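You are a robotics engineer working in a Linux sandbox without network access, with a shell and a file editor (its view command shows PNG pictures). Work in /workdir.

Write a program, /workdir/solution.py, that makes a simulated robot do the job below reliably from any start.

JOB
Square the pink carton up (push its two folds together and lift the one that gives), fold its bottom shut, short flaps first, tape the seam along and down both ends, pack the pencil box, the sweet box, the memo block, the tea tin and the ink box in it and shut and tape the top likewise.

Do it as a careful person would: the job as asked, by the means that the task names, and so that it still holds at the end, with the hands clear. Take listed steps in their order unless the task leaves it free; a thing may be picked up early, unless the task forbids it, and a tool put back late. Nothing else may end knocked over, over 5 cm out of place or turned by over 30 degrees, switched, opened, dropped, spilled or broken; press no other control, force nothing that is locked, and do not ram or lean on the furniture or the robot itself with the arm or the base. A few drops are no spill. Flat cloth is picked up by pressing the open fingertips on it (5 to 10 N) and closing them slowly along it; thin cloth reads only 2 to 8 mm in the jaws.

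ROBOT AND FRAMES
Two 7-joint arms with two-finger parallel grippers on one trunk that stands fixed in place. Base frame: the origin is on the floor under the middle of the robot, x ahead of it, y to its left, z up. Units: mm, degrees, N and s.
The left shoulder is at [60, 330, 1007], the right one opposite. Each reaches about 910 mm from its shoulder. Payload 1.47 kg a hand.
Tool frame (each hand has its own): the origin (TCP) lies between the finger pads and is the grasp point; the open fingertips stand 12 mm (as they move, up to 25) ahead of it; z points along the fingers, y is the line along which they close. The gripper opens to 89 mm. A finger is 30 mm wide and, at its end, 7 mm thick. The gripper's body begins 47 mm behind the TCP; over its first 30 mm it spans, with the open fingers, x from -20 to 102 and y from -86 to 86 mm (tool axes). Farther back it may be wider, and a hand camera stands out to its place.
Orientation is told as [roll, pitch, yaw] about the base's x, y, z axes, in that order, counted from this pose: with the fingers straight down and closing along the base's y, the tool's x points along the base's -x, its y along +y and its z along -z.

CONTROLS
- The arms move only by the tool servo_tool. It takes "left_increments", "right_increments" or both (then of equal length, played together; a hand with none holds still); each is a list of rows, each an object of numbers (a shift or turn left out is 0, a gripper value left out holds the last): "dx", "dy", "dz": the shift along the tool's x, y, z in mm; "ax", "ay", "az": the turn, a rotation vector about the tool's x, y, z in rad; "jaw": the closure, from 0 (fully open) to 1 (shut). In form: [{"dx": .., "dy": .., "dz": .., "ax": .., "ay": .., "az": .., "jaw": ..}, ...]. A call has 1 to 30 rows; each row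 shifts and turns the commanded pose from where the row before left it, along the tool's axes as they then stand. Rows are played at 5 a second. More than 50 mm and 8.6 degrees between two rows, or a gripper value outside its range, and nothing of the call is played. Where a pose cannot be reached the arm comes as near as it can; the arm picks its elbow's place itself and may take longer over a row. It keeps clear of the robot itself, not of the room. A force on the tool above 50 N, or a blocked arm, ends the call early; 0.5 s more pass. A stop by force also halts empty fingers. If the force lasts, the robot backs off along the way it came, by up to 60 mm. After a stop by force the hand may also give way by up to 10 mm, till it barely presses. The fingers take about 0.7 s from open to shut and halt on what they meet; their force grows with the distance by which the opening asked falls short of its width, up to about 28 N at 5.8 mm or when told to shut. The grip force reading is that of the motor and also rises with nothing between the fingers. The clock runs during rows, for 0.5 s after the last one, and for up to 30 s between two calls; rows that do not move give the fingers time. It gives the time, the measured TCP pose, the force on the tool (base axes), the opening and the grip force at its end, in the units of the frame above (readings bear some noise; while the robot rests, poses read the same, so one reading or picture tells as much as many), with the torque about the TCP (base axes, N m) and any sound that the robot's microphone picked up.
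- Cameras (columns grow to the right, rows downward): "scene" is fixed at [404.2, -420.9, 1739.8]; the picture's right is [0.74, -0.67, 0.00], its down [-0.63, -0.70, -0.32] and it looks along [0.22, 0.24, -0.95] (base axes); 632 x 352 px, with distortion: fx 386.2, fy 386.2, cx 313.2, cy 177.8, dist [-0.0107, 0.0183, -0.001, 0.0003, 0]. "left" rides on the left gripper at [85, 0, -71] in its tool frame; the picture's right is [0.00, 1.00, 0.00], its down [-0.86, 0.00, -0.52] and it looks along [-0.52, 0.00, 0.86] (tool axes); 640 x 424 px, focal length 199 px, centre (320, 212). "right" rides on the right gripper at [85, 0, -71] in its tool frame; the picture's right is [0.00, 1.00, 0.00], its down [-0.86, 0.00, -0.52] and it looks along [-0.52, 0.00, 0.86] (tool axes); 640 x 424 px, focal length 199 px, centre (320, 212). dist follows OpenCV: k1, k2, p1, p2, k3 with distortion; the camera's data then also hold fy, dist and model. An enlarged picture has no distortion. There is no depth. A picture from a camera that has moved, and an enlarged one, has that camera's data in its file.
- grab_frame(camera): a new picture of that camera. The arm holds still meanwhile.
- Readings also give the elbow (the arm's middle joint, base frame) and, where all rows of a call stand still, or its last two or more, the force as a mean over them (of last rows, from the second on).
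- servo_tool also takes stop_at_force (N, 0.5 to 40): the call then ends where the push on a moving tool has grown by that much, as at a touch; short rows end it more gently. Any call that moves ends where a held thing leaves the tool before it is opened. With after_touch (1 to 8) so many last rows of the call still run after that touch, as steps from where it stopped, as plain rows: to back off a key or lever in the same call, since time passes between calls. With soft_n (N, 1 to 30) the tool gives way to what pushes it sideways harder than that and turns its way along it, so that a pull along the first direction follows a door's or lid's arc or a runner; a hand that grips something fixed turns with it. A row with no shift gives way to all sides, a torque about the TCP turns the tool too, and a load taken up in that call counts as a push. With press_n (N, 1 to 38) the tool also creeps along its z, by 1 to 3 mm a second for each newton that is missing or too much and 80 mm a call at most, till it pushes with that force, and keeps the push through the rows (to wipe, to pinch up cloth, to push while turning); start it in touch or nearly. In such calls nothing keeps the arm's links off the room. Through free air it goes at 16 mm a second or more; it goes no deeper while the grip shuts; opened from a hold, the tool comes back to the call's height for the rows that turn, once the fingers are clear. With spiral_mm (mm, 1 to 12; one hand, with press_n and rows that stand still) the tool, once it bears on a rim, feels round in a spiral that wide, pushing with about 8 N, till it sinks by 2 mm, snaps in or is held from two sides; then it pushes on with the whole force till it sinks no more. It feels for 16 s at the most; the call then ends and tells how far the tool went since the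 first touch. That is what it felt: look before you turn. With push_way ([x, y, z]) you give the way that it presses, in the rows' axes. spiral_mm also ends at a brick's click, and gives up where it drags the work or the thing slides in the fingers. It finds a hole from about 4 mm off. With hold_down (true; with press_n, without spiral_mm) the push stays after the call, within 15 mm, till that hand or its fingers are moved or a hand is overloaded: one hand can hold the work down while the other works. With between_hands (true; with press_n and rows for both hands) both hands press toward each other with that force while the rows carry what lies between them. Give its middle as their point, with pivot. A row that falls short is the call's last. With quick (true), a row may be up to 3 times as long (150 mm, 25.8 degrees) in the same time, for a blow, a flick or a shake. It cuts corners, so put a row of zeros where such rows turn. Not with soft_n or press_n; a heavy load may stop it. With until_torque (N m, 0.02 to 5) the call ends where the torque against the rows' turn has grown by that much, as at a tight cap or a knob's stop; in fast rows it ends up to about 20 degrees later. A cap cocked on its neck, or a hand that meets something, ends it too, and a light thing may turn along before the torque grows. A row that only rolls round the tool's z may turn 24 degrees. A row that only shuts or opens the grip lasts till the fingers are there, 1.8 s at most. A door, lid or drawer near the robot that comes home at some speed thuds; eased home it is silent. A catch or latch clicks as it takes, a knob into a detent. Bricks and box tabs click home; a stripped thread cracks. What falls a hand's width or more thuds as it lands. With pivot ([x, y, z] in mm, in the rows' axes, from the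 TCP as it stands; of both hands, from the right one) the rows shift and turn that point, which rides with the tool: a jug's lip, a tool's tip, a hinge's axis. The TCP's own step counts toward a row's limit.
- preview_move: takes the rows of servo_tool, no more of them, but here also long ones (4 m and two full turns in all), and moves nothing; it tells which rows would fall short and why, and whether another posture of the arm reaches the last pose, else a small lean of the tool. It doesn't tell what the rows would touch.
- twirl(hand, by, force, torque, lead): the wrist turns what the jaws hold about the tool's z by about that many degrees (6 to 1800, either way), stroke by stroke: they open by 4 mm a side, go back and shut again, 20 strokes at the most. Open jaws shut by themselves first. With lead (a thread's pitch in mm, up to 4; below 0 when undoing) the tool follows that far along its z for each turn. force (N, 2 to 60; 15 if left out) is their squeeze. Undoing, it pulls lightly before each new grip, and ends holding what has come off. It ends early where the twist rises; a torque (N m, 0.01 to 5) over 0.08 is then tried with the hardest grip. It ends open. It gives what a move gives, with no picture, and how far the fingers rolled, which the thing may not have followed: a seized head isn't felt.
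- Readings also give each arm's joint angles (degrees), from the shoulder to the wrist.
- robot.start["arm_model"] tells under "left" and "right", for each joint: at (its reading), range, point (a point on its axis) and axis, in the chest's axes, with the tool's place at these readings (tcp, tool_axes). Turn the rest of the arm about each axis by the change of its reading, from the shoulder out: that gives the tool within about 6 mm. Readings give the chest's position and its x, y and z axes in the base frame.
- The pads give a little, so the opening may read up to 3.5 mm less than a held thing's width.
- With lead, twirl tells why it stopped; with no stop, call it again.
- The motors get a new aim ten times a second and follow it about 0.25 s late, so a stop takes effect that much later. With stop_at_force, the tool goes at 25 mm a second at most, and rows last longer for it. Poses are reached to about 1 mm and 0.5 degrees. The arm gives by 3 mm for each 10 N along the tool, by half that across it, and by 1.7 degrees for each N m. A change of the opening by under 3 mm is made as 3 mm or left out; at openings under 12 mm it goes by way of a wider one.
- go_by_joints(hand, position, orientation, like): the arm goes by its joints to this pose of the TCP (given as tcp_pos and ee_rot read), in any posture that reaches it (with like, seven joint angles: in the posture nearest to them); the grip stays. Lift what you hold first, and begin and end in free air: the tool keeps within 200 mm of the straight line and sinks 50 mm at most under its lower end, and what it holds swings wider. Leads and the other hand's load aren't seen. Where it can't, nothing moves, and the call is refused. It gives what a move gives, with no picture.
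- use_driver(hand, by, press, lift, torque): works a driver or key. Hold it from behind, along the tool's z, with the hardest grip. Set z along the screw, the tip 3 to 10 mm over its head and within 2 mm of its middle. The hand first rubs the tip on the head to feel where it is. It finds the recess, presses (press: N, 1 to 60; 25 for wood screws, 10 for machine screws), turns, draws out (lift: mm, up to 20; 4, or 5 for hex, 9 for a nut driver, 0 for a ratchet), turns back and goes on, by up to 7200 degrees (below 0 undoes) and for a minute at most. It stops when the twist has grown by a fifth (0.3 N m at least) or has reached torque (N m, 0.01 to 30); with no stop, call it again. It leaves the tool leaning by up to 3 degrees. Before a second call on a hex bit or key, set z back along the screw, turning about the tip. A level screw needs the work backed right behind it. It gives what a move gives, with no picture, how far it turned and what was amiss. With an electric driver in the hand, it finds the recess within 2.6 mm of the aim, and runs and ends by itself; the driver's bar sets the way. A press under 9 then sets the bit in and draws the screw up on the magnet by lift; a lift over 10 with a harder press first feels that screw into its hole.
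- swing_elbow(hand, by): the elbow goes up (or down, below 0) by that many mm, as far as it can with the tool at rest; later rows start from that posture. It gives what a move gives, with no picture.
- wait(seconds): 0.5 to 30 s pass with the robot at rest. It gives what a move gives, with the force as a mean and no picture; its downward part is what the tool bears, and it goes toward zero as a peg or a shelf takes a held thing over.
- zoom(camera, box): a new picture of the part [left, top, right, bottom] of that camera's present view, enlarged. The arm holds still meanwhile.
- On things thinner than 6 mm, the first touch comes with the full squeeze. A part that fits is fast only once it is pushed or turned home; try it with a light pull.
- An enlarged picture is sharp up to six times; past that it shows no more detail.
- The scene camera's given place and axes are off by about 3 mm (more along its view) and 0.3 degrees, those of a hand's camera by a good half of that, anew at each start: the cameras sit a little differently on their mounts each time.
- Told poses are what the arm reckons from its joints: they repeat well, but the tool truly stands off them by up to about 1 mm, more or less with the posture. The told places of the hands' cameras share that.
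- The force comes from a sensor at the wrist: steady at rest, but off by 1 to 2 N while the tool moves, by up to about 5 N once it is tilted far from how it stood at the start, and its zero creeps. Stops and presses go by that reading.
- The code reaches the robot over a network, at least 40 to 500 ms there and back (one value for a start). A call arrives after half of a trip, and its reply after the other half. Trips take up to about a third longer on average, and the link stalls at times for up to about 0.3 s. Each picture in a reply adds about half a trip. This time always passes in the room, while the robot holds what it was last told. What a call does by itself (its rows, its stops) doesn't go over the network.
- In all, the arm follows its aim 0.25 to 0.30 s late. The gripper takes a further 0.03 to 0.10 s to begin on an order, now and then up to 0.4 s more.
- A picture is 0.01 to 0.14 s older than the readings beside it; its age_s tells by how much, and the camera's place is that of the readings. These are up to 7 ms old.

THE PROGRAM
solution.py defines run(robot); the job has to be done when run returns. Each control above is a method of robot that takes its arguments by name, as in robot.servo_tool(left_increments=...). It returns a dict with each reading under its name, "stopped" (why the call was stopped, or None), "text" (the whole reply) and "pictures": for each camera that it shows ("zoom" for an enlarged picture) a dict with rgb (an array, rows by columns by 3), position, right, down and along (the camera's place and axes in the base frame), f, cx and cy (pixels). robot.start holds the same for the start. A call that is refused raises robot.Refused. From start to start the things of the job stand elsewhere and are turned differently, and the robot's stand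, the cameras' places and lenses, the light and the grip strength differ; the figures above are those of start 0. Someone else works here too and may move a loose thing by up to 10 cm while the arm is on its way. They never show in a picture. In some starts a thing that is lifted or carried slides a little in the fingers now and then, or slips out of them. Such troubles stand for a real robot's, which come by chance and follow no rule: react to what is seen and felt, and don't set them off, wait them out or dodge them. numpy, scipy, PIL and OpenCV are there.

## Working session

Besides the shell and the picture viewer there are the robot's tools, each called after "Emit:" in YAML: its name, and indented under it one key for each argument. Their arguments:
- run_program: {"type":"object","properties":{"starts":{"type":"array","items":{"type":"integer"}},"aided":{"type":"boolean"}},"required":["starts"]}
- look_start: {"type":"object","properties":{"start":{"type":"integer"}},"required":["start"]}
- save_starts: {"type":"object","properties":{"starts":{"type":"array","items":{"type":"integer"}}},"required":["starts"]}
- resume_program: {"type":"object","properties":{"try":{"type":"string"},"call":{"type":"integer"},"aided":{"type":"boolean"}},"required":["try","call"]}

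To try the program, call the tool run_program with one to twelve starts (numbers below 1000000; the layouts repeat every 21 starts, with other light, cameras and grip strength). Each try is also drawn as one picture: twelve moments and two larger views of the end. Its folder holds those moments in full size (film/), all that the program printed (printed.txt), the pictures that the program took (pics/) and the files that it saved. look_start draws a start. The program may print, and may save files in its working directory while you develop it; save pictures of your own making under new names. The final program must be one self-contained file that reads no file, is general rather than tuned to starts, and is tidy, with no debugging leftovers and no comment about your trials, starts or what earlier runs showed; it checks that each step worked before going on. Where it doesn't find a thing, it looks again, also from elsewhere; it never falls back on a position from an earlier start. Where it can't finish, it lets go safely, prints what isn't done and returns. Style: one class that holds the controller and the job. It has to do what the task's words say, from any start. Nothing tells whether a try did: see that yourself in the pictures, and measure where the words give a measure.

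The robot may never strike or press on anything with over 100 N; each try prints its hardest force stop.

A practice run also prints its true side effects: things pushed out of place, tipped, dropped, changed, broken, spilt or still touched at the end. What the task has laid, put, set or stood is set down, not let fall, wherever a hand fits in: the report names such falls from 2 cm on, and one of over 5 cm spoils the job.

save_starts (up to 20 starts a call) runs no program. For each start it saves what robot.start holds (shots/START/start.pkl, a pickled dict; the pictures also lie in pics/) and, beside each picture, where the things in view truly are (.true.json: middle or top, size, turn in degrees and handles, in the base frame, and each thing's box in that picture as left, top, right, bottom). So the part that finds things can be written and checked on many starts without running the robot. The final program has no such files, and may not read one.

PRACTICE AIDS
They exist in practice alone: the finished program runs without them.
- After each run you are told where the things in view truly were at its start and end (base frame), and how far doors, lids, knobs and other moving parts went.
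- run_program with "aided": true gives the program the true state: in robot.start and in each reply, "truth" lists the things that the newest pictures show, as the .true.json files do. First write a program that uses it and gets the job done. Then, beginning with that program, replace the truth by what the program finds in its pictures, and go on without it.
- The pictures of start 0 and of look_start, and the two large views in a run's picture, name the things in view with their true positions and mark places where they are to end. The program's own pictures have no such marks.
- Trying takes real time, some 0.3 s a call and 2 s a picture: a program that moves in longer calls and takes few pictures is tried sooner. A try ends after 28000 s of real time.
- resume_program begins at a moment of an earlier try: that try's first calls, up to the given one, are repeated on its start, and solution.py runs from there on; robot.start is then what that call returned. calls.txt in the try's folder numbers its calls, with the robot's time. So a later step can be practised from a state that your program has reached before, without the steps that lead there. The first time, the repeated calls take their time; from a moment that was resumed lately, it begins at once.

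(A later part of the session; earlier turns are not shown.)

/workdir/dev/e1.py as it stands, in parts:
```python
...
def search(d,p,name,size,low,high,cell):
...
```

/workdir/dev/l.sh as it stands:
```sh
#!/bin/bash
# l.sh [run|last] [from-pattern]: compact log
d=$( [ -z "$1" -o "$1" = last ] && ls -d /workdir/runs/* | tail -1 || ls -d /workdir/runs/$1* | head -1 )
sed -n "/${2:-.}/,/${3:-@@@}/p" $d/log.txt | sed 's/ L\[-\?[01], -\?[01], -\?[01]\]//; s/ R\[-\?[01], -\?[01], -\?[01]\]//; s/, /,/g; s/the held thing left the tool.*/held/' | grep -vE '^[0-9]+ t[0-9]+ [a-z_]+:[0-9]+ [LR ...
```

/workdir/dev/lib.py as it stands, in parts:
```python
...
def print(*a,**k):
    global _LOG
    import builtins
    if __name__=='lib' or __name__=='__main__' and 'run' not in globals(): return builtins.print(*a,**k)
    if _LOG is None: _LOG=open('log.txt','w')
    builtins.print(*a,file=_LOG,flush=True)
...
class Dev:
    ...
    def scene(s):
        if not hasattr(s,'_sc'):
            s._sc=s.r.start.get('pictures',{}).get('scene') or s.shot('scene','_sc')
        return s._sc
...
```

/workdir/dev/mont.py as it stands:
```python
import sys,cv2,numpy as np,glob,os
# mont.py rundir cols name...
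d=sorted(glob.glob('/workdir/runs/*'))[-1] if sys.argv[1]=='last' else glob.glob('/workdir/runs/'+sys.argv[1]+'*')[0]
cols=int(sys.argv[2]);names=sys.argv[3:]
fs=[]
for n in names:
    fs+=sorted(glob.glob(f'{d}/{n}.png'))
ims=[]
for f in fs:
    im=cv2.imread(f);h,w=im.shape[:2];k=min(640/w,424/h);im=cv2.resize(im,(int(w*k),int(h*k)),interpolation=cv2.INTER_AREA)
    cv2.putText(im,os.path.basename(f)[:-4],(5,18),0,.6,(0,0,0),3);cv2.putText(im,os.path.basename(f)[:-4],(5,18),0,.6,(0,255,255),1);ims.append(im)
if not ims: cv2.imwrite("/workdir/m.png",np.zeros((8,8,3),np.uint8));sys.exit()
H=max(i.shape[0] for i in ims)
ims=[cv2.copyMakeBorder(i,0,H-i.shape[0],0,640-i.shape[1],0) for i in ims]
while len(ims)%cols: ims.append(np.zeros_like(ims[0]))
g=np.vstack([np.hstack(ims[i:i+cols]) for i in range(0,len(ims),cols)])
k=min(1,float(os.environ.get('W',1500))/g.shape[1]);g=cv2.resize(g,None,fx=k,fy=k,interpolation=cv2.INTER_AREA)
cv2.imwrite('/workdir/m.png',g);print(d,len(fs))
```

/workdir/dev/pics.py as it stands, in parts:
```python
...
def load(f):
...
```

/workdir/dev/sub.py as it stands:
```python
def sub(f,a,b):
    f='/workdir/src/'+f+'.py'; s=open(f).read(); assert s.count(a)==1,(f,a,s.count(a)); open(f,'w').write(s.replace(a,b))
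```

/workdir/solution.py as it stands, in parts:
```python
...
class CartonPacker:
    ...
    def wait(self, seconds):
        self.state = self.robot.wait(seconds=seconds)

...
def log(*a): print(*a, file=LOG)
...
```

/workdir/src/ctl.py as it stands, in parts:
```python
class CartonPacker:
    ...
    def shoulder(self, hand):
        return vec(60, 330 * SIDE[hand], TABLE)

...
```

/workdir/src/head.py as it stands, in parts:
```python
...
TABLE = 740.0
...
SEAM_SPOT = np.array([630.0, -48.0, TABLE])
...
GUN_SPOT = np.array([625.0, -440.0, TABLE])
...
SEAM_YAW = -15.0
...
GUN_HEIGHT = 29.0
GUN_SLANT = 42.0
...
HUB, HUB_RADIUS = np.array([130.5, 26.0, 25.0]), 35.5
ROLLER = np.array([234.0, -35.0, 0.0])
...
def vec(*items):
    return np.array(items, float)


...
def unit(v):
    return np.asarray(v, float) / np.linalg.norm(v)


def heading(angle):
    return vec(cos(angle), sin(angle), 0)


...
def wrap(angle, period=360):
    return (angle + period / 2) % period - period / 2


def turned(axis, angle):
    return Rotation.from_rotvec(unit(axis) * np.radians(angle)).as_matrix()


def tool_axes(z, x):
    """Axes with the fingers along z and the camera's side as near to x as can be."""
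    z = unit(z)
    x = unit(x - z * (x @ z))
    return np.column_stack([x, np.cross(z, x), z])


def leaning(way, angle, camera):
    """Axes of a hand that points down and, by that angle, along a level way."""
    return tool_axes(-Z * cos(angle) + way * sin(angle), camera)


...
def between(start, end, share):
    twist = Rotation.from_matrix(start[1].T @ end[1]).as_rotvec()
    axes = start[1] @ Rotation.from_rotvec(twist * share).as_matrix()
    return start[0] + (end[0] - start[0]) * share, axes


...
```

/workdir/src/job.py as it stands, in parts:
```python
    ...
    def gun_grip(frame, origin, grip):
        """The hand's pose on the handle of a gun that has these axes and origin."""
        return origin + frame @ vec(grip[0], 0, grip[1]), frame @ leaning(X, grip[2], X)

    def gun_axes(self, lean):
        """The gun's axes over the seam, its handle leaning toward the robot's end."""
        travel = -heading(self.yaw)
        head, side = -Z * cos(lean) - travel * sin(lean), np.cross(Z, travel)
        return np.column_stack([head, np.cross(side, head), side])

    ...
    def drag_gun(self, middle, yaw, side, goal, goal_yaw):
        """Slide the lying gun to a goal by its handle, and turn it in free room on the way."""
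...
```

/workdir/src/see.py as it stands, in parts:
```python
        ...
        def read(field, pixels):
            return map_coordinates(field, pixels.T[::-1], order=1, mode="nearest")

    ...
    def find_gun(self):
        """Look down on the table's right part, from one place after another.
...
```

```bash
cd /workdir; W=260 dev/l.sh 078; ls runs/078*/*.png; python3 dev/mont.py 078 2 $(cd runs/078*; ls *jaw_z.png *jaw_r.png | head -2 | sed 's/.png//')
```

```text
  > v001_find_gun_r ([705,-653],-2,1) e[-2,0]0.1
184 t403 drag:1219 R w89/80 STOP row 11 (right hand): 
185 t408 drag:1221 R R[1,-1,4] w89/80
  > v002_find_gun_r ([506,-479],4,1) e[-3,1]-0.5
{'name': 'blue tape gun','centre': [601.0,-457.0,769.0],'size': [307.0,125.0,58.0],'yaw': 4.0,'tilt': 0,'foot_top_z': [740.0,798.0],'handles': [[509.0,-480.0,769.0]]}
193 t421 drag:1219 R w89/80 STOP row 10 (right hand): 
194 t422 drag:1221 R R[2,0,2] w89/80
  > v003_find_gun_r ([499,-475],3,1) e[-2,1]-0.5
  > 04end front[612,-115,866] yaw-18 tilt90 in[635,-42,911] tube90 B[l87 r97 f51 b51] T[l0 f-0 b1] 
== END
runs/078_start1033/04end_l.png
runs/078_start1033/04end_r.png
runs/078_start1033/04end_z.png
runs/078_start1033/film.png
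runs/078_start1033/v001_find_gun_r.png
runs/078_start1033/v002_find_gun_r.png
runs/078_start1033/v003_find_gun_r.pngls: cannot access '*jaw_z.png': No such file or directory
ls: cannot access '*jaw_r.png': No such file or directory
```

View /workdir/m.png

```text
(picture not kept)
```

```bash
cd /workdir
python3 - <<'EOF'
import sys; sys.path.insert(0,'dev')
from sub import sub
sub('job','''        for camera in (1, -1):
            path = [(place + 15 * heading(angle) + GUN_HEIGHT * Z, tool_axes(-Z, camera * heading(angle)))
                    for place, angle in places]
''','''        for lean, camera in ((0, 1), (0, -1), (20, 1), (GUN_SLANT, 1)):
            path = [(place + 15 * heading(angle) + (GUN_HEIGHT + lean / 8) * Z,
                     leaning(heading(angle), lean, camera * heading(angle))) for place, angle in places]
''')
EOF
cat > dev/t_gun.py <<'EOF'
import sys,pickle,numpy as np,glob,json,types
src=''.join(open(f'/workdir/src/{n}.py').read() for n in ('head','ctl','see','job'))
exec(src)
homes=[]
for f in sorted(glob.glob('/workdir/shots/*/pics/*scene.true.json')):
    d=json.load(open(f)); d=d if isinstance(d,list) else d.get('things',d)
    for t in d:
        if t['name']=='blue tape gun': homes.append((int(f.split('/')[3]),vec(*t['handles'][0][:2],TABLE),t['yaw']))
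print(len(homes)); H=np.array([[*h[1][:2],h[2]] for h in homes]); print(H.min(0),H.max(0))
start=pickle.load(open('/workdir/shots/0/start.pkl','rb'))
class R: pass
r=R(); r.start=start; r.Refused=KeyError
class T(CartonPacker):
    def lead_gun(s,path,width=22): return round(np.degrees(np.arccos(-path[0][1][2,2])))
    def slide_gun(s,hub): s.slid=True
d=T(r); d.angle=90; d.centre,d.yaw=SEAM_SPOT,SEAM_YAW
homes.sort(key=lambda h:-np.linalg.norm(h[1]-d.shoulder('right')))
for n,goal,gy in homes[:6]+homes[6::16]+homes[-2:]:
    o=[]
    for yaw in range(-180,180,30):
        m=GUN_SPOT-turned(Z,yaw)@(HUB*(1,1,0))
        o.append(d.drag_gun(m,yaw,1,goal,gy))
    print(n,goal[:2],gy,o,flush=True)
EOF
time python3 dev/t_gun.py
```

```text
30
[ 575. -706.  -19.] [ 671. -488.   23.]
48 [ 671. -661.] 7.0 [0, 0, 0, 0, 0, 0, 0, 0, 0, 0, 0, 0]
120 [ 607. -706.] 11.0 [0, 0, 0, 0, 0, 0, 0, 0, 0, 0, 0, 0]
15 [ 607. -706.] 11.0 [0, 0, 0, 0, 0, 0, 0, 0, 0, 0, 0, 0]
42 [ 632. -627.] -5.0 [0, 0, 0, 0, 0, 0, 0, 0, 0, 0, 0, 0]
18 [ 623. -625.] 14.0 [0, 0, 0, 0, 0, 0, 0, 0, 0, 0, 0, 0]
39 [ 623. -625.] 14.0 [0, 0, 0, 0, 0, 0, 0, 0, 0, 0, 0, 0]
60 [ 623. -625.] 14.0 [0, 0, 0, 0, 0, 0, 0, 0, 0, 0, 0, 0]
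20 [ 579. -547.] -13.0 [0, 0, 0, 0, 0, 0, 0, 0, 0, 0, 0, 0]
7 [ 575. -544.] 2.0 [0, 0, 0, 0, 0, 0, 0, 0, 0, 0, 0, 0]
91 [ 575. -544.] 2.0 [0, 0, 0, 0, 0, 0, 0, 0, 0, 0, 0, 0]
real	0m3.584s
user	0m3.436s
sys	0m0.103s
```

```bash
cd /workdir; for f in runs/0{49,53,58,59,65,67,77}_*/log.txt; do grep -m1 "find_gun" $f | grep -q . && grep -m1 -oE "find_gun_r \(\[[^)]*" $f | sed 's/find_gun_r (//; s/, 1$//'; done | sort | awk '{printf "%s; ",$0}' | sed 's/, /,/g'; echo; python3 - <<'EOF'
s=open('/workdir/dev/t_gun.py').read()
s=s.replace("for n,goal,gy in homes[:6]+homes[6::16]+homes[-2:]:","for n,goal,gy in [(0,vec(x,y,TABLE),g) for x,y,g in ((708,-653,-2),(740,-700,10),(780,-620,-20),(790,-700,20),(560,-800,0),(520,-450,20),(700,-780,-20))]:")
exec(s)
EOF
```

```text
[573,-541],2; [574,-543],2; [575,-543],3; [576,-542],3; [579,-546],-13; [584,-573],11; [584,-573],11; [584,-635],9; [587,-572],11; [587,-636],9; [588,-573],11; [594,-487],5; [594,-488],5; [595,-487],5; [595,-489],5; [595,-522],23; [595,-536],5; [595,-537],5; [595,-537],5; [595,-538],5; [595,-589],5; [596,-557],-8; [596,-590],5; [598,-484],5; [598,-488],5; [598,-522],23; [599,-558],-8; [603,-706],11; [605,-540],-17; [605,-540],-17; [605,-540],-17; [605,-540],-17; [605,-541],-16; [606,-538],-17; [606,-706],11; [607,-537],-19; [607,-538],-19; [608,-538],-19; [608,-539],-19; [609,-538],-18; [623,-623],14; [623,-627],11; [625,-629],11; [631,-626],-4; [631,-627],-5; [632,-626],-5; [638,-575],5; [642,-572],5; [647,-492],-20; [650,-490],-20; [663,-640],-3; [664,-639],-3; [670,-659],7; [705,-652],-2; [706,-651],-3; [708,-653],-2; 
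30
[ 575. -706.  -19.] [ 671. -488.   23.]
0 [ 708. -653.] -2 [None, None, 20, 20, 20, 20, 20, 20, 20, 20, None, None]
0 [ 740. -700.] 10 [None, None, 20, 20, 20, 20, 20, 20, 20, 20, None, None]
0 [ 780. -620.] -20 [None, None, 20, 20, 20, 20, 20, 20, 20, 20, None, None]
0 [ 790. -700.] 20 [None, None, None, None, None, None, None, None, None, None, None, None]
0 [ 560. -800.] 0 [0, 0, 0, 0, 0, 0, 0, 0, 0, 0, 0, 0]
0 [ 520. -450.] 20 [0, 0, 0, 0, 0, 0, 0, 0, 0, 0, 0, 0]
0 [ 700. -780.] -20 [None, None, 20, 20, 20, 20, 20, 20, 20, 20, None, None]
```

```bash
cd /workdir; python3 - <<'EOF'
import sys; sys.path.insert(0,'dev')
from sub import sub
sub('job','''        places = [(middle, yaw), *turning, (goal, goal_yaw)]
        for lean, camera in ((0, 1), (0, -1), (20, 1), (GUN_SLANT, 1)):
            path =''','''        whole = [(middle, yaw), *turning, (goal, goal_yaw)]
        stretches = [whole] + [whole[:-1]] * int(abs(wrap(goal_yaw - yaw)) > 20)
        for places, (lean, camera) in product(stretches, ((0, 1), (0, -1), (20, 1), (32, 1))):
            path =''')
sub('job','''        for _ in range(8):
            middle, yaw, side = self.find_gun()
            goal = (self.gun_home or (middle, yaw)) if side > 0 else crosswise
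''','''        for home in [self.gun_home] * 6 + [(GUN_SPOT - 60 * Y, 0)] * 3:
            middle, yaw, side = self.find_gun()
            goal = (home or (middle, yaw)) if side > 0 else crosswise
''')
sub('job','''first bring it back to where it was taken from."""''','''first bring it back to its place, or to a nearer one."""''')
sub('job','''            position = position + 15 * unit((roller - self.centre) * (1, 1, 0))
''','''            roller = roller + 30 * unit((roller - self.centre) * (1, 1, 0)) + 20 * Z
            # Lifting a gun that slants much would take the wrist through its dead point.
            frame = between((roller, frame), (roller, self.gun_axes(3)), 0.55)[1]
            position, axes = self.gun_grip(frame, roller - frame @ ROLLER, self.grip)
''')
EOF
python3 - <<'EOF'
s=open('/workdir/dev/t_gun.py').read()
s=s.replace("for n,goal,gy in homes[:6]+homes[6::16]+homes[-2:]:","for n,goal,gy in [(0,vec(x,y,TABLE),g) for x,y,g in ((708,-653,-2),(740,-700,10),(780,-620,-20),(790,-700,20),(700,-780,-20))]:")
exec(s)
EOF
sed -n 312,478p src/job.py
```

```text
30
[ 575. -706.  -19.] [ 671. -488.   23.]
0 [ 708. -653.] -2 [0, 0, 20, 20, 20, 20, 20, 20, 20, 20, 0, 0]
0 [ 740. -700.] 10 [0, 0, 20, 20, 20, 20, 20, 20, 20, 20, 0, 0]
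0 [ 780. -620.] -20 [0, 0, 20, 20, 20, 20, 20, 20, 20, 20, 0, 0]
0 [ 790. -700.] 20 [0, 0, 0, 0, 0, 0, None, None, 0, 0, 0, 0]
0 [ 700. -780.] -20 [0, 0, 20, 20, 20, 20, 20, 20, 20, 20, 0, 0]
        """Clamp the carton between both hands and roll it about the line between them.

        `start` and `goal` are that line's middle, `ways` its yaws, `swing` its top height.
        """
        def pose(hand, share, gap, height):
            line = heading(ways[0] + (ways[1] - ways[0]) * share)
            out = SIDE[hand] * line
            axes = turned(line, rolls[0] + (rolls[1] - rolls[0]) * share) @ leaning(-out, 60, Z)
            middle = start + (goal - start) * share
            return tip_at(vec(*middle[:2], height) + out * (half + gap), axes, 16, 45)

        top = TABLE + swing
        arc = [(0, start[2] + 20), (0.15, top - 8), (0.3, top), (0.5, top + 2), (0.7, top),
               (0.85, top - 8), (1, goal[2] + 15), (1, goal[2] + 2)]
        for hand in SIDE:
            self.prepare(hand, [pose(hand, 0, 110, TABLE + 280), pose(hand, 0, 50, start[2])]
                         + [pose(hand, share, 0, height) for share, height in arc]
                         + [pose(hand, 1, 110, TABLE + 280)])
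        self.move(**{hand: [pose(hand, 0, 110, TABLE + 280) + (53,), pose(hand, 0, 95, start[2] + 50)]
                     for hand in SIDE})
        self.close_in(**{hand: pose(hand, 0, 25, start[2]) for hand in SIDE})
        self.move(**{hand: pose(hand, 0, -8, start[2]) for hand in SIDE}, step=5)
        squeeze = (self.force("left") - self.force("right")) @ heading(ways[0]) / 2
        self.require(squeeze > 4, "the carton is not between the hands")
        self.move(**{hand: [pose(hand, share, -8, height) for share, height in arc]
                     for hand in SIDE}, step=10, turn=4)
        self.move(**{hand: pose(hand, 1, 6, goal[2] + 2) for hand in SIDE}, step=4)
        self.move(**{hand: [pose(hand, 1, 40, goal[2] + 2), pose(hand, 1, 110, TABLE + 280)]
                     for hand in SIDE})

    def stand_bottom_up(self):
        middle = self.centre + heading(self.yaw) * 75 * cos(self.angle) + HALF_WIDE * Z
        self.roll_over(middle, BOX_SPOT + ON_FLAPS * Z, (self.yaw + 180, 90), HALF_LONG + 1.5,
                       (-40, 50), 160)
        self.centre, self.yaw = BOX_SPOT, -90.0
        self.look_at_box(ON_FLAPS, 0, 0)

    def tip_on_end(self):
        self.roll_over(self.centre + ON_FLAPS * Z, BOX_SPOT + (HALF_LONG + 1.5) * Z,
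                       (self.yaw + 90, 90), HALF_WIDE + 1.5, (-62, 28), 176)
        self.centre, self.yaw = BOX_SPOT, 0.0
        self.look_at_end()

    def stand_upright(self):
        # The hands clamp near the walls' upper edge, so that they stay well over the table.
        start = self.centre + (HALF_LONG + 1.5) * Z - 28 * heading(self.yaw)
        self.roll_over(start, PACKING_SPOT + (ON_BOTTOM + 28) * Z, (self.yaw + 90, 90),
                       HALF_WIDE + 1.5, (-62, 28), 148)
        self.centre, self.yaw = PACKING_SPOT, 0.0
        self.look_at_box(ON_BOTTOM, 0, 0)

    # ------------------------------------------------------------------- flaps

    def sides(self):
        """The way from the carton to the left hand: the normal of its walls that is nearest y."""
        return heading(90 + wrap(self.yaw, 90))

    def stands_at(self, spot, yaw):
        return np.linalg.norm(self.centre - spot) < 25 and abs(self.yaw - yaw) < 7

    def flap_pose(self, hand, half, hinge, angle, lean, gap=0.0, radius=52.0, face=1):
        """Fingertips on the outer (1) or inner (-1) face of the flap on that hand's side."""
        out = SIDE[hand] * self.sides()
        axes = leaning(-out, lean, out)
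        board, normal = Z * cos(angle) - out * sin(angle), out * cos(angle) + Z * sin(angle)
        clear = 1.5 + gap + 16 * abs(axes[:, 0] @ normal)
        point = self.centre + half * out + hinge * Z + radius * board + face * clear * normal
        return tip_at(point, axes)

    def pinch_pose(self, level, centre, yaw):
        """The right fingers on both faces of the long flap on the near or right side."""
        out = heading(yaw - 90)
        board = Z * cos(self.flaps[3]) - out * sin(self.flaps[3])
        point = centre + HALF_WIDE * out + (level + LONG_HINGE) * Z + 54 * board
        return point, tool_axes(-board, np.cross(Z, out))

    def take_flap(self, pose, after=()):
        entry = raised(drawn_back(pose, 60), 40)
        self.prepare("right", [entry, pose, *after])
        self.move(right=[entry + (50,), drawn_back(pose, 60)], step=45)
        self.close_in(right=pose)
        self.require(1.5 < self.jaws("right", 0) < 8, "the flap was missed")

    def leave_flap(self):
        self.jaws("right", 44)
        clear = drawn_back(self.aim["right"], 60)
        self.move(right=[clear, raised(clear, 40)], step=25)

    def swing_to(self, spot, yaw, level):
        """Slide the carton round by a long flap, unless it stands right already."""
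        if self.stands_at(spot, yaw):
            return
        arc = [self.pinch_pose(level, self.centre + (spot - self.centre) * share,
                               self.yaw + (yaw - self.yaw) * share) for share in np.linspace(0, 1, 12)]
        self.go_to_rest(["left"])
        self.take_flap(arc[0], arc + [raised(drawn_back(arc[-1], 60), 40)])
        self.move(right=arc, step=12, turn=5)
        self.leave_flap()
        self.centre, self.yaw = spot, yaw
        self.look_again()
        self.require(self.stands_at(spot, yaw), "the carton did not follow the hand")

    def fold_short_flaps(self, level, splay):
        """Card keeps three fifths of a bend, so the flaps are bent far into the carton."""
        def pose(hand, angle, gap=0, radius=52):
            return self.flap_pose(hand, HALF_LONG, level + SHORT_HINGE, angle,
                                  np.interp(angle, (100, 150), (25, 10)), gap, radius)

        bend = 157 if level == ON_FLAPS else 152
        self.swing_to(BOX_SPOT, -90.0, level)
        self.move(**{hand: pose(hand, 0, 50, 120) + (18,) for hand in SIDE})
        self.close_in(**{hand: pose(hand, 0, 20) for hand in SIDE})
        self.flap_blocked = self.move(**{hand: [pose(hand, angle) for angle in np.linspace(0, bend, 17)]
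                                         for hand in SIDE}, step=10, touch=18)
        self.wait(7)
        self.move(**{hand: [pose(hand, angle) for angle in range(120, 59, -20)]
                     + [pose(hand, 50, 70)] for hand in SIDE}, step=18)
        self.require(self.look_at_box(level, 90, -splay)[::2].min() > 45, "a short flap stands up")

    def fold_long_flaps(self, level, splay):
        """These cannot be bent past shut, so they spring back part of the way till they are taped."""
        def pose(hand, angle, gap=0, radius=50):
            # A flap that leans out is met at its edge, and by the fingers' side.
            radius += np.interp(angle, (-50, -30), (12, 0))
            return self.flap_pose(hand, HALF_WIDE, level + LONG_HINGE, angle,
                                  np.interp(angle, (-30, 0), (45, 30)), gap, radius)

        def fold(*hands):
            self.move(**{hand: raised(pose(hand, -splay, 25), 70) + (44,) for hand in hands})
            self.close_in(**{hand: pose(hand, -splay, 25) for hand in hands})
            jammed = self.move(**{hand: [pose(hand, angle) for angle in np.linspace(-splay, 60, 11)]
                                  for hand in hands}, step=8, touch=18)
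            self.flap_blocked |= jammed
            self.require(not jammed, "a long flap jams on a short one")
            self.move(**{hand: [pose(hand, 75), pose(hand, 90), pose(hand, 90, -8)]
                         for hand in hands}, step=8)

        if self.flap_blocked and level == ON_FLAPS:
            self.fold_short_flaps(level, splay)
        self.swing_to(SEAM_SPOT, SEAM_YAW, level)
        if self.flap_blocked and level == ON_BOTTOM:
            # Goods have kept a short flap from being bent far enough to stay down by itself.
            axes = leaning(-self.sides(), 10, self.sides())
            hold = tip_at(self.in_carton(0, 25, level + SHORT_HINGE), axes, -16, OPEN)
            self.move(left=raised(hold, 110))
            self.move(left=raised(hold, -15), step=8, touch=12)
            self.require(self.pose("left")[0][2] < hold[0][2] + 3, "the short flaps do not go down")
            fold("right")
            self.move(left=raised(hold, 130))
            fold("left")
        else:
            fold(*SIDE)
        self.wait(4)
        self.move(**{hand: [pose(hand, angle) for angle in (80, 65, 50, 35)] + [pose(hand, 35, 50)]
                     for hand in SIDE}, step=12)
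        self.require(self.look_at_box(level, 90, 53)[1::2].min() > 40, "a long flap stands up")

    def splay_long_flaps(self):
        """Bend the long top flaps outward, to make room for the hand."""
        def pose(hand, angle, gap=0, radius=55):
            return self.flap_pose(hand, HALF_WIDE, ON_BOTTOM + LONG_HINGE, angle, 20, gap, radius, -1)

        self.swing_to(PACKING_SPOT, 0.0, ON_BOTTOM)
        self.move(**{hand: [pose(hand, 0, -20, 130) + (44,), pose(hand, 0, 12, 100)] for hand in SIDE})
        self.close_in(**{hand: pose(hand, 0, 12) for hand in SIDE})
        self.move(**{hand: [pose(hand, angle) for angle in np.linspace(0, -SPLAY / 0.6, 10)]
                     for hand in SIDE}, step=10)
```

```bash
cd /workdir
cat > dev/nop.py <<'EOF'
def run(robot):
    print(robot.start["text"][:600])
    out = robot.wait(seconds=0.5)
    print(out["t"], out["left_tcp_pos"], out["left_grip_width"], out["left_finger_force"], out["left_wrist_force"], out["right_tcp_pos"])
EOF
cp dev/nop.py solution.py
```

```text
(no output)
```

Emit:
resume_program:
  try: "073_start1033"
  call: 330

```text
start 1033: the program ran to its end; ended at 693 s after 1 calls; force stops 0; side effects: parcel pencils broken; parcel pencils is still touched; picture: runs/079_start1033/film.png
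truly, at the start (base frame, mm): pink carton middle [612.0, -244.0, 742.0], turned -73.0 degrees; pencil box middle [815.0, 47.0, 751.0], turned 132.0 degrees; pink carton inside top [569.0, -257.0, 818.0], turned -73.0 degrees; sweet box middle [548.0, -63.0, 753.0], turned 64.0 degrees; memo block middle [565.0, 42.0, 755.0], turned -56.0 degrees; tea tin middle [656.0, -22.0, 759.0], turned 12.0 degrees; ink box middle [602.0, 139.0, 760.0], turned 81.0 degrees; pink carton left bottom flap middle [522.0, -239.0, 748.0], turned to 0.0 degrees (shut 90.0, open 0.0); pink carton front bottom flap middle [527.0, -269.0, 742.0], turned to 0.0 degrees (shut 90.0, open 0.0); pink carton left wall middle [603.0, -215.0, 748.0], turned to 2.0 degrees (shut 90.0, open 0.0); pink carton back bottom flap middle [570.0, -413.0, 751.0], turned to 0.0 degrees (shut 90.0, open 0.0); pink carton back wall middle [655.0, -387.0, 751.0], turned to 178.0 degrees (shut 90.0, open 0.0); pink carton left top flap middle [685.0, -191.0, 748.0], turned to 0.0 degrees (shut 90.0, open 0.0); pink carton front top flap middle [697.0, -218.0, 742.0], turned to 0.0 degrees (shut 90.0, open 0.0)
truly, at the end (base frame, mm): pink carton middle [599.0, -107.0, 792.0], turned -179.0 degrees; pencil box middle [594.0, -30.0, 758.0], turned 179.0 degrees; sweet box middle [547.0, 308.0, 753.0], turned 0.0 degrees; memo block middle [628.0, 307.0, 755.0], turned -90.0 degrees; tea tin middle [715.0, 222.0, 759.0], turned -9.0 degrees; ink box middle [560.0, 223.0, 760.0], turned 90.0 degrees; pink carton back bottom flap middle [602.0, 8.0, 742.0], turned to 90.2 degrees (shut 90.0, open 0.0); pink carton front bottom flap middle [598.0, -69.0, 742.0], turned to 90.2 degrees (shut 90.0, open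 0.0); pink carton right bottom flap middle [532.0, -34.0, 746.0], turned to 89.9 degrees (shut 90.0, open 0.0); pink carton back wall middle [601.0, 46.0, 792.0], turned to 87.8 degrees (shut 90.0, open 0.0); pink carton left bottom flap middle [669.0, -27.0, 746.0], turned to 89.9 degrees (shut 90.0, open 0.0); pink carton right wall middle [493.0, -33.0, 792.0], turned to 92.2 degrees (shut 90.0, open 0.0); pink carton left wall middle [707.0, -28.0, 792.0], turned to 92.2 degrees (shut 90.0, open 0.0); pink carton right top flap middle [493.0, -33.0, 877.0], turned to 0.0 degrees (shut 90.0, open 0.0); pink carton back top flap middle [601.0, 72.0, 872.0], turned to -41.7 degrees (shut 90.0, open 0.0); pink carton front top flap middle [600.0, -131.0, 873.0], turned to -39.0 degrees (shut 90.0, open 0.0)
truly, parts that move: pink carton left bottom flap turns from 90 (shut) to 0 (open) degrees: 0 at the start, 0 to 149.5 on the way, 89.9 at the end; pink carton front bottom flap turns from 90 (shut) to 0 (open) degrees: 0 at the start, 0 to 90.4 on the way, 90.2 at the end; pink carton left wall turns from 90 (shut) to 0 (open) degrees: 2 at the start, 2 to 135 on the way, 92.2 at the end; pink carton back bottom flap turns from 90 (shut) to 0 (open) degrees: 0 at the start, 0 to 90.3 on the way, 90.2 at the end; pink carton back wall turns from 90 (shut) to 0 (open) degrees: 178 at the start, 45 to 178 on the way, 87.8 at the end; pink carton left top flap turns from 90 (shut) to 0 (open) degrees: 0 at the start, 0 to 0 on the way, 0 at the end; pink carton front top flap turns from 90 (shut) to 0 (open) degrees: 0 at the start, -70.4 to 1.2 on the way, -39 at the end; pink carton back top flap turns from 90 (shut) to 0 (open) degrees: 0 at the start, -73.8 to 1.3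 on the way, -41.7 at the end
t: 692.0
left_tcp_pos: [588.0, -29.3, 776.4]
left_ee_rot: [-0.1, 0.1, 179.3]
left_wrist_force: [0.1, 0.5, 0.3]
left_torque: [-0.07, 0.03, -0.01]
left_grip_width: 35.5
left_finger_force: 28.3
left_joint angles: [31.6, 45.6, 3.6, 82.8, -3.5, 51.6, 35.6]
left_elbow: [268.1, 198.1, 1175.2]
right_tcp_pos: [400.2, -419.5, 1090.0]
right_ee_rot: [0.2, -0.1, 90.1]
right_wrist_force: [-0.4, 0.0, -0.1]
right_torque: [0.0, -0.05, -0.01]
right_grip_width: 88.8
right_finger_force: 0.0
right_joint angles: [-5.0, -24.4, -7.6, 120.2, -3.1, 84.3, 78.3]
right_elbow: [-14.0, -330.1, 1295.0]
left joints allow a tu
693.1 [588.0, -29.3, 776.4] 35.5 27.6 [0.1, 0.7, 0.1] [400.2, -419.5, 1090.0]
```

```bash
cd /workdir; python3 - <<'EOF'
import re,glob,collections
C=collections.defaultdict(collections.Counter)
for f in sorted(glob.glob('runs/0[4-7]*/log.txt')):
    name=None; seq=[]
    for l in open(f):
        m=re.search(r'sight_good_l (\w+)\[',l)
        if m: name=m.group(1); seq=[]
        m=re.match(r'\d+ t\d+ (\w+):.* w(\d+)/',l)
        if m and name:
            if m.group(1)=='let_go':
                s=seq[2:]; u=[x for i,x in enumerate(s) if i==0 or x!=s[i-1]]
                C[name][tuple(u)]+=1
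                if name=='pen' and any(20<x<38 for x in u): print(f,u)
                name=None
            else: seq.append(int(m.group(2)))
for n,c in C.items(): print(n,c.most_common(14))
EOF
cat > dev/nop.py <<'EOF'
def run(robot):
    def show(tag, out): print(tag, out["t"], out["left_tcp_pos"], out["left_grip_width"], out["left_finger_force"], out["left_wrist_force"], out["left_torque"], [l for l in out["text"].split("\n") if "heard" in l])
    show("start", robot.start)
    show("shut", robot.servo_tool(left_increments=[{"jaw": 1}]))
    for k in range(2): show("wait", robot.wait(seconds=2))
    show("lift", robot.servo_tool(left_increments=[{"dz": -20}] * 3))
    for k in range(3): show("wait", robot.wait(seconds=5))
EOF
cp dev/nop.py solution.py
```

```text
runs/042_start5/log.txt [37]
runs/049_start47/log.txt [39, 28, 0]
runs/058_start39/log.txt [37]
runs/059_start43/log.txt [37]
runs/059_start43/log.txt [37]
runs/067_start52/log.txt [37, 38]
runs/067_start52/log.txt [37]
runs/067_start64/log.txt [37]
runs/067_start64/log.txt [37]
runs/077_start1033/log.txt [37]
tea [((53,), 162), ((52,), 10), ((53, 0), 7), ((0,), 6), ((), 3), ((53, 52), 3), ((53, 14, 0), 1)]
swe [((41,), 150), ((), 26), ((40,), 8), ((0,), 5), ((41, 0), 3), ((39,), 1)]
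ink [((41,), 138), ((41, 0), 3), ((0,), 3), ((42, 41), 3), ((42,), 1), ((), 1)]
mem [((52,), 152), ((), 7), ((52, 0), 6), ((0,), 3), ((30,), 2), ((52, 4), 1)]
pen [((39,), 115), ((38,), 20), ((37,), 8), ((), 8), ((0,), 2), ((39, 38), 1), ((39, 28, 0), 1), ((37, 38), 1)]
```

Emit:
resume_program:
  try: "073_start1033"
  call: 324

```text
start 1033: the program ran to its end; ended at 702 s after 7 calls; force stops 0; side effects: parcel pencils broken; parcel pencils is still touched; picture: runs/080_start1033/film.png
truly, at the start (base frame, mm): pink carton middle [612.0, -244.0, 742.0], turned -73.0 degrees; pencil box middle [815.0, 47.0, 751.0], turned 132.0 degrees; pink carton inside top [569.0, -257.0, 818.0], turned -73.0 degrees; sweet box middle [548.0, -63.0, 753.0], turned 64.0 degrees; memo block middle [565.0, 42.0, 755.0], turned -56.0 degrees; tea tin middle [656.0, -22.0, 759.0], turned 12.0 degrees; ink box middle [602.0, 139.0, 760.0], turned 81.0 degrees; pink carton left bottom flap middle [522.0, -239.0, 748.0], turned to 0.0 degrees (shut 90.0, open 0.0); pink carton front bottom flap middle [527.0, -269.0, 742.0], turned to 0.0 degrees (shut 90.0, open 0.0); pink carton left wall middle [603.0, -215.0, 748.0], turned to 2.0 degrees (shut 90.0, open 0.0); pink carton back bottom flap middle [570.0, -413.0, 751.0], turned to 0.0 degrees (shut 90.0, open 0.0); pink carton back wall middle [655.0, -387.0, 751.0], turned to 178.0 degrees (shut 90.0, open 0.0); pink carton left top flap middle [685.0, -191.0, 748.0], turned to 0.0 degrees (shut 90.0, open 0.0); pink carton front top flap middle [697.0, -218.0, 742.0], turned to 0.0 degrees (shut 90.0, open 0.0)
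truly, at the end (base frame, mm): pink carton middle [599.0, -107.0, 792.0], turned -179.0 degrees; pencil box middle [727.0, 305.0, 811.0], turned -180.0 degrees; pink carton inside top [597.0, -31.0, 748.0], turned -179.0 degrees; sweet box middle [547.0, 308.0, 753.0], turned 0.0 degrees; memo block middle [628.0, 307.0, 755.0], turned -90.0 degrees; tea tin middle [715.0, 222.0, 759.0], turned -9.0 degrees; ink box middle [560.0, 223.0, 760.0], turned 90.0 degrees; pink carton back top flap middle [601.0, 72.0, 872.0], turned to -41.7 degrees (shut 90.0, open 0.0); pink carton back wall middle [601.0, 46.0, 792.0], turned to 87.8 degrees (shut 90.0, open 0.0); pink carton back bottom flap middle [602.0, 8.0, 742.0], turned to 90.2 degrees (shut 90.0, open 0.0); pink carton left wall middle [707.0, -28.0, 792.0], turned to 92.2 degrees (shut 90.0, open 0.0); pink carton left top flap middle [707.0, -28.0, 877.0], turned to 0.0 degrees (shut 90.0, open 0.0); pink carton left bottom flap middle [669.0, -27.0, 746.0], turned to 89.9 degrees (shut 90.0, open 0.0); pink carton right bottom flap middle [531.0, -34.0, 746.0], turned to 89.9 degrees (shut 90.0, open 0.0); pink carton front bottom flap middle [598.0, -69.0, 742.0], turned to 90.2 degrees (shut 90.0, open 0.0); pink carton right wall middle [493.0, -33.0, 792.0], turned to 92.2 degrees (shut 90.0, open 0.0)
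truly, parts that move: pink carton left bottom flap turns from 90 (shut) to 0 (open) degrees: 0 at the start, 0 to 149.5 on the way, 89.9 at the end; pink carton front bottom flap turns from 90 (shut) to 0 (open) degrees: 0 at the start, 0 to 90.4 on the way, 90.2 at the end; pink carton left wall turns from 90 (shut) to 0 (open) degrees: 2 at the start, 2 to 135 on the way, 92.2 at the end; pink carton back bottom flap turns from 90 (shut) to 0 (open) degrees: 0 at the start, 0 to 90.3 on the way, 90.2 at the end; pink carton back wall turns from 90 (shut) to 0 (open) degrees: 178 at the start, 45 to 178 on the way, 87.8 at the end; pink carton left top flap turns from 90 (shut) to 0 (open) degrees: 0 at the start, 0 to 0 on the way, 0 at the end; pink carton front top flap turns from 90 (shut) to 0 (open) degrees: 0 at the start, -70.4 to 1.2 on the way, -39 at the end; pink carton back top flap turns from 90 (shut) to 0 (open) degrees: 0 at the start, -73.8 to 1.3 on the way, -41.7 at the end
start 677.2 [721.6, 305.5, 769.1] 60.0 0.1 [-0.2, 0.1, 0.1] [-0.01, -0.03, -0.01] []
shut 678.6 [721.3, 305.5, 769.0] 36.0 27.5 [0.0, 0.7, 0.0] [-0.09, -0.04, -0.01] ['heard: crack']
wait 681.2 [721.3, 305.5, 769.0] 35.5 27.7 [-1.1, 0.4, 1.6] [-0.05, -0.16, -0.01] []
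wait 683.8 [721.3, 305.5, 769.0] 35.5 27.2 [-0.2, 0.6, 0.3] [-0.08, -0.14, 0.0] []
lift 685.0 [721.6, 305.5, 828.5] 35.5 27.9 [-0.2, 0.4, -1.0] [-0.05, -0.03, 0.0] []
wait 690.6 [721.8, 305.4, 828.6] 35.5 27.8 [-0.2, 0.4, -0.6] [-0.06, -0.02, -0.01] []
wait 696.2 [721.8, 305.4, 828.6] 35.5 27.9 [-0.2, 0.5, -0.6] [-0.06, -0.03, -0.01] []
wait 701.7 [721.8, 305.4, 828.6] 35.5 27.8 [-0.1, 0.4, -0.7] [-0.05, -0.01, -0.01] []
```

```bash
cd /workdir
cat > dev/nop.py <<'EOF'
def run(robot):
    def show(tag, out): print(tag, round(out["t"],1), out["left_grip_width"], out["left_finger_force"], out["left_wrist_force"], out["stopped"] or "", *[l for l in out["text"].split("\n") if "heard" in l])
    def jaw(w, **k): return robot.servo_tool(left_increments=[dict(jaw=1 - w / 88.7, **k)])
    for w in (41, 40, 39.5, 39, 38.5, 38, 37, 36, 35):
        show(w, jaw(w))
        show("   up", robot.servo_tool(left_increments=[{"dz": -10}] * 2))
        robot.servo_tool(left_increments=[{"dz": 10}] * 2)
        jaw(60)
EOF
cp dev/nop.py solution.py
```

```text
(no output)
```

Emit:
resume_program:
  try: "073_start1033"
  call: 324

```text
start 1033: the program ran to its end; ended at 716 s after 36 calls; force stops 0; side effects: none; picture: runs/081_start1033/film.png
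truly, at the start (base frame, mm): pink carton middle [612.0, -244.0, 742.0], turned -73.0 degrees; pencil box middle [815.0, 47.0, 751.0], turned 132.0 degrees; pink carton inside top [569.0, -257.0, 818.0], turned -73.0 degrees; sweet box middle [548.0, -63.0, 753.0], turned 64.0 degrees; memo block middle [565.0, 42.0, 755.0], turned -56.0 degrees; tea tin middle [656.0, -22.0, 759.0], turned 12.0 degrees; ink box middle [602.0, 139.0, 760.0], turned 81.0 degrees; pink carton left bottom flap middle [522.0, -239.0, 748.0], turned to 0.0 degrees (shut 90.0, open 0.0); pink carton front bottom flap middle [527.0, -269.0, 742.0], turned to 0.0 degrees (shut 90.0, open 0.0); pink carton left wall middle [603.0, -215.0, 748.0], turned to 2.0 degrees (shut 90.0, open 0.0); pink carton back bottom flap middle [570.0, -413.0, 751.0], turned to 0.0 degrees (shut 90.0, open 0.0); pink carton back wall middle [655.0, -387.0, 751.0], turned to 178.0 degrees (shut 90.0, open 0.0); pink carton left top flap middle [685.0, -191.0, 748.0], turned to 0.0 degrees (shut 90.0, open 0.0); pink carton front top flap middle [697.0, -218.0, 742.0], turned to 0.0 degrees (shut 90.0, open 0.0)
truly, at the end (base frame, mm): pink carton middle [599.0, -107.0, 792.0], turned -179.0 degrees; pencil box middle [728.0, 305.0, 751.0], turned -180.0 degrees; pink carton inside top [597.0, -31.0, 748.0], turned -179.0 degrees; sweet box middle [547.0, 308.0, 753.0], turned 0.0 degrees; memo block middle [628.0, 307.0, 755.0], turned -90.0 degrees; tea tin middle [715.0, 222.0, 759.0], turned -9.0 degrees; ink box middle [560.0, 223.0, 760.0], turned 90.0 degrees; pink carton back top flap middle [601.0, 72.0, 872.0], turned to -41.7 degrees (shut 90.0, open 0.0); pink carton back wall middle [601.0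, 46.0, 792.0], turned to 87.8 degrees (shut 90.0, open 0.0); pink carton back bottom flap middle [602.0, 8.0, 742.0], turned to 90.2 degrees (shut 90.0, open 0.0); pink carton left wall middle [707.0, -28.0, 792.0], turned to 92.2 degrees (shut 90.0, open 0.0); pink carton left bottom flap middle [669.0, -27.0, 746.0], turned to 89.9 degrees (shut 90.0, open 0.0); pink carton left top flap middle [707.0, -28.0, 877.0], turned to 0.0 degrees (shut 90.0, open 0.0); pink carton right bottom flap middle [531.0, -34.0, 746.0], turned to 89.9 degrees (shut 90.0, open 0.0); pink carton front bottom flap middle [598.0, -69.0, 742.0], turned to 90.2 degrees (shut 90.0, open 0.0); pink carton right wall middle [493.0, -33.0, 792.0], turned to 92.2 degrees (shut 90.0, open 0.0)
truly, parts that move: pink carton left bottom flap turns from 90 (shut) to 0 (open) degrees: 0 at the start, 0 to 89.9 on the way, 89.9 at the end; pink carton front bottom flap turns from 90 (shut) to 0 (open) degrees: 0 at the start, 0 to 90.2 on the way, 90.2 at the end; pink carton left wall turns from 90 (shut) to 0 (open) degrees: 2 at the start, 2 to 92.2 on the way, 92.2 at the end; pink carton back bottom flap turns from 90 (shut) to 0 (open) degrees: 0 at the start, 0 to 90.2 on the way, 90.2 at the end; pink carton back wall turns from 90 (shut) to 0 (open) degrees: 178 at the start, 87.8 to 178 on the way, 87.8 at the end; pink carton left top flap turns from 90 (shut) to 0 (open) degrees: 0 at the start, 0 to 0 on the way, 0 at the end; pink carton front top flap turns from 90 (shut) to 0 (open) degrees: 0 at the start, 0 to 0 on the way, 0 at the end; pink carton back top flap turns from 90 (shut) to 0 (open) degrees: -41.7 at the start, -41.7 to -41.7 on the way, -41.7 at the end
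41 678.6 40.8 0.1 [-0.3, 0.5, 0.0] 
   up 679.6 40.8 0.1 [-0.5, 0.4, -0.1] 
40 682.6 40.0 0.1 [-0.3, 0.3, -0.1] 
   up 683.6 40.0 0.1 [-0.5, 0.5, 0.1] 
39.5 686.6 40.0 0.0 [-0.4, 0.8, 0.0] 
   up 687.6 40.0 0.0 [-0.5, 0.3, 0.0] 
39 691.0 38.7 0.0 [-0.2, 0.5, -0.1] 
   up 692.0 38.7 0.1 [-0.2, 0.3, -0.1] 
38.5 695.5 38.7 0.0 [-0.1, 0.4, 0.1] 
   up 696.5 38.7 0.1 [-0.5, 0.4, -0.6] 
38 699.7 38.1 0.4 [-0.4, 0.2, 0.2] 
   up 700.8 37.6 0.0 [-0.1, 0.3, -0.3] 
37 704.0 37.6 1.8 [-0.2, 0.5, 0.2] 
   up 705.0 37.6 1.9 [-0.4, 0.5, -0.9] 
36 708.2 37.6 4.2 [-0.2, 0.2, -0.1] 
   up 709.2 37.6 5.1 [-0.6, 0.6, -0.8] 
35 712.8 37.6 7.5 [-0.6, 0.3, -0.1] 
   up 713.8 37.6 7.5 [-0.3, 0.5, -0.9]
```

```bash
cd /workdir; python3 - <<'EOF'
import json,glob,collections,pickle,re
C=collections.defaultdict(collections.Counter)
for f in sorted(glob.glob('/workdir/shots/*/pics/*scene.true.json')):
    d=json.load(open(f)); d=d if isinstance(d,list) else d.get('things',d)
    for t in d:
        if t['name'] in ("pencil box","sweet box","memo block","tea tin","ink box"): C[t['name']][tuple(t['size'])]+=1
for k,v in C.items(): print(k,v)
for f in sorted(glob.glob('runs/0[5-7]*/log.txt')):
    name=None; W=collections.defaultdict(list); k=0
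    for l in open(f):
        m=re.search(r'sight_good_l (\w+)\[',l)
        if m: name=m.group(1); k=0
        m=re.match(r'\d+ t\d+ (\w+):.* w(\d+)/',l)
        if m and name:
            k+=1
            if k==3 and m.group(1)=='pick': W[name].append(int(m.group(2)))
    if W['pen'] and min(W['pen'])<39 and max(W['pen'])>20: print(f[5:-8],{k:v for k,v in sorted(W.items())})
EOF
grep -l crack runs/*/log.txt
```

```text
pencil box Counter({(125.0, 40.0, 22.0): 120})
sweet box Counter({(78.0, 42.0, 26.0): 120})
memo block Counter({(52.0, 52.0, 30.0): 120})
tea tin Counter({(54.0, 54.0, 38.0): 120})
ink box Counter({(42.0, 42.0, 40.0): 120})
053_start22 {'ink': [41, 41], 'mem': [52, 52], 'pen': [39, 38], 'swe': [41, 41], 'tea': [53, 53]}
058_start24 {'ink': [41, 41], 'mem': [52, 52], 'pen': [38, 38], 'swe': [41, 41], 'tea': [53, 53]}
058_start36 {'ink': [41], 'mem': [52, 52], 'pen': [38, 38], 'swe': [40, 40], 'tea': [53, 53, 53]}
058_start39 {'ink': [41], 'mem': [52], 'pen': [38, 37], 'swe': [41], 'tea': [53]}
059_start43 {'ink': [41, 41], 'mem': [52, 52], 'pen': [37, 37], 'swe': [41, 41], 'tea': [53, 53]}
059_start49 {'ink': [41, 41], 'mem': [52, 52], 'pen': [38, 38], 'swe': [41, 41], 'tea': [52, 53]}
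059_start51 {'ink': [41], 'mem': [52], 'pen': [38], 'swe': [41], 'tea': [53]}
065_start108 {'ink': [41, 41], 'mem': [52, 52], 'pen': [38, 38], 'swe': [41, 41], 'tea': [0, 53, 53]}
065_start112 {'ink': [41, 41], 'mem': [52, 52], 'pen': [39, 38], 'swe': [41, 41], 'tea': [53, 53, 53]}
067_start119 {'ink': [41, 41], 'mem': [52, 52], 'pen': [0, 39, 39], 'swe': [0, 41, 41], 'tea': [53, 53]}
067_start52 {'ink': [41, 41], 'mem': [52, 52], 'pen': [0, 37, 37], 'swe': [41, 41], 'tea': [53, 53]}
067_start64 {'ink': [41, 41], 'mem': [52, 52], 'pen': [37, 37], 'swe': [40, 40], 'tea': [53, 0, 53]}
067_start88 {'ink': [41, 41], 'mem': [52, 52], 'pen': [38, 38], 'swe': [41, 41], 'tea': [53, 53]}
068_start93 {'ink': [41], 'mem': [52], 'pen': [38], 'swe': [41], 'tea': [52, 53]}
077_start1033 {'ink': [41], 'mem': [52], 'pen': [37], 'swe': [40], 'tea': [52]}
```

```bash
cd /workdir; cat > dev/nop.py <<'EOF'
def run(robot):
    def show(tag, out): print(tag, out["left_grip_width"], out["left_finger_force"], out["left_wrist_force"][2], out["stopped"] or "", *[l for l in out["text"].split("\n") if "heard" in l], end=" | ")
    def jaw(w, **k): return robot.servo_tool(left_increments=[dict(jaw=1 - w / 88.7, **k)])
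    for w in (40, 39.3, 39, 38, 37, 34, 32, 30, 28, 25, 0, 39, 38, 37):
        show(w, jaw(w))
        show("up", robot.servo_tool(left_increments=[{"dz": -10}] * 2 + [{}] * 5))
        t = [t for t in robot.grab_frame(camera="left")["truth"] if t["name"] == "pencil box"]
        print(t and (t[0]["centre"], t[0]["size"], t[0]["tilt"]))
        robot.servo_tool(left_increments=[{"dz": 10}] * 2)
        jaw(60)
EOF
cp dev/nop.py solution.py
```

```text
(no output)
```

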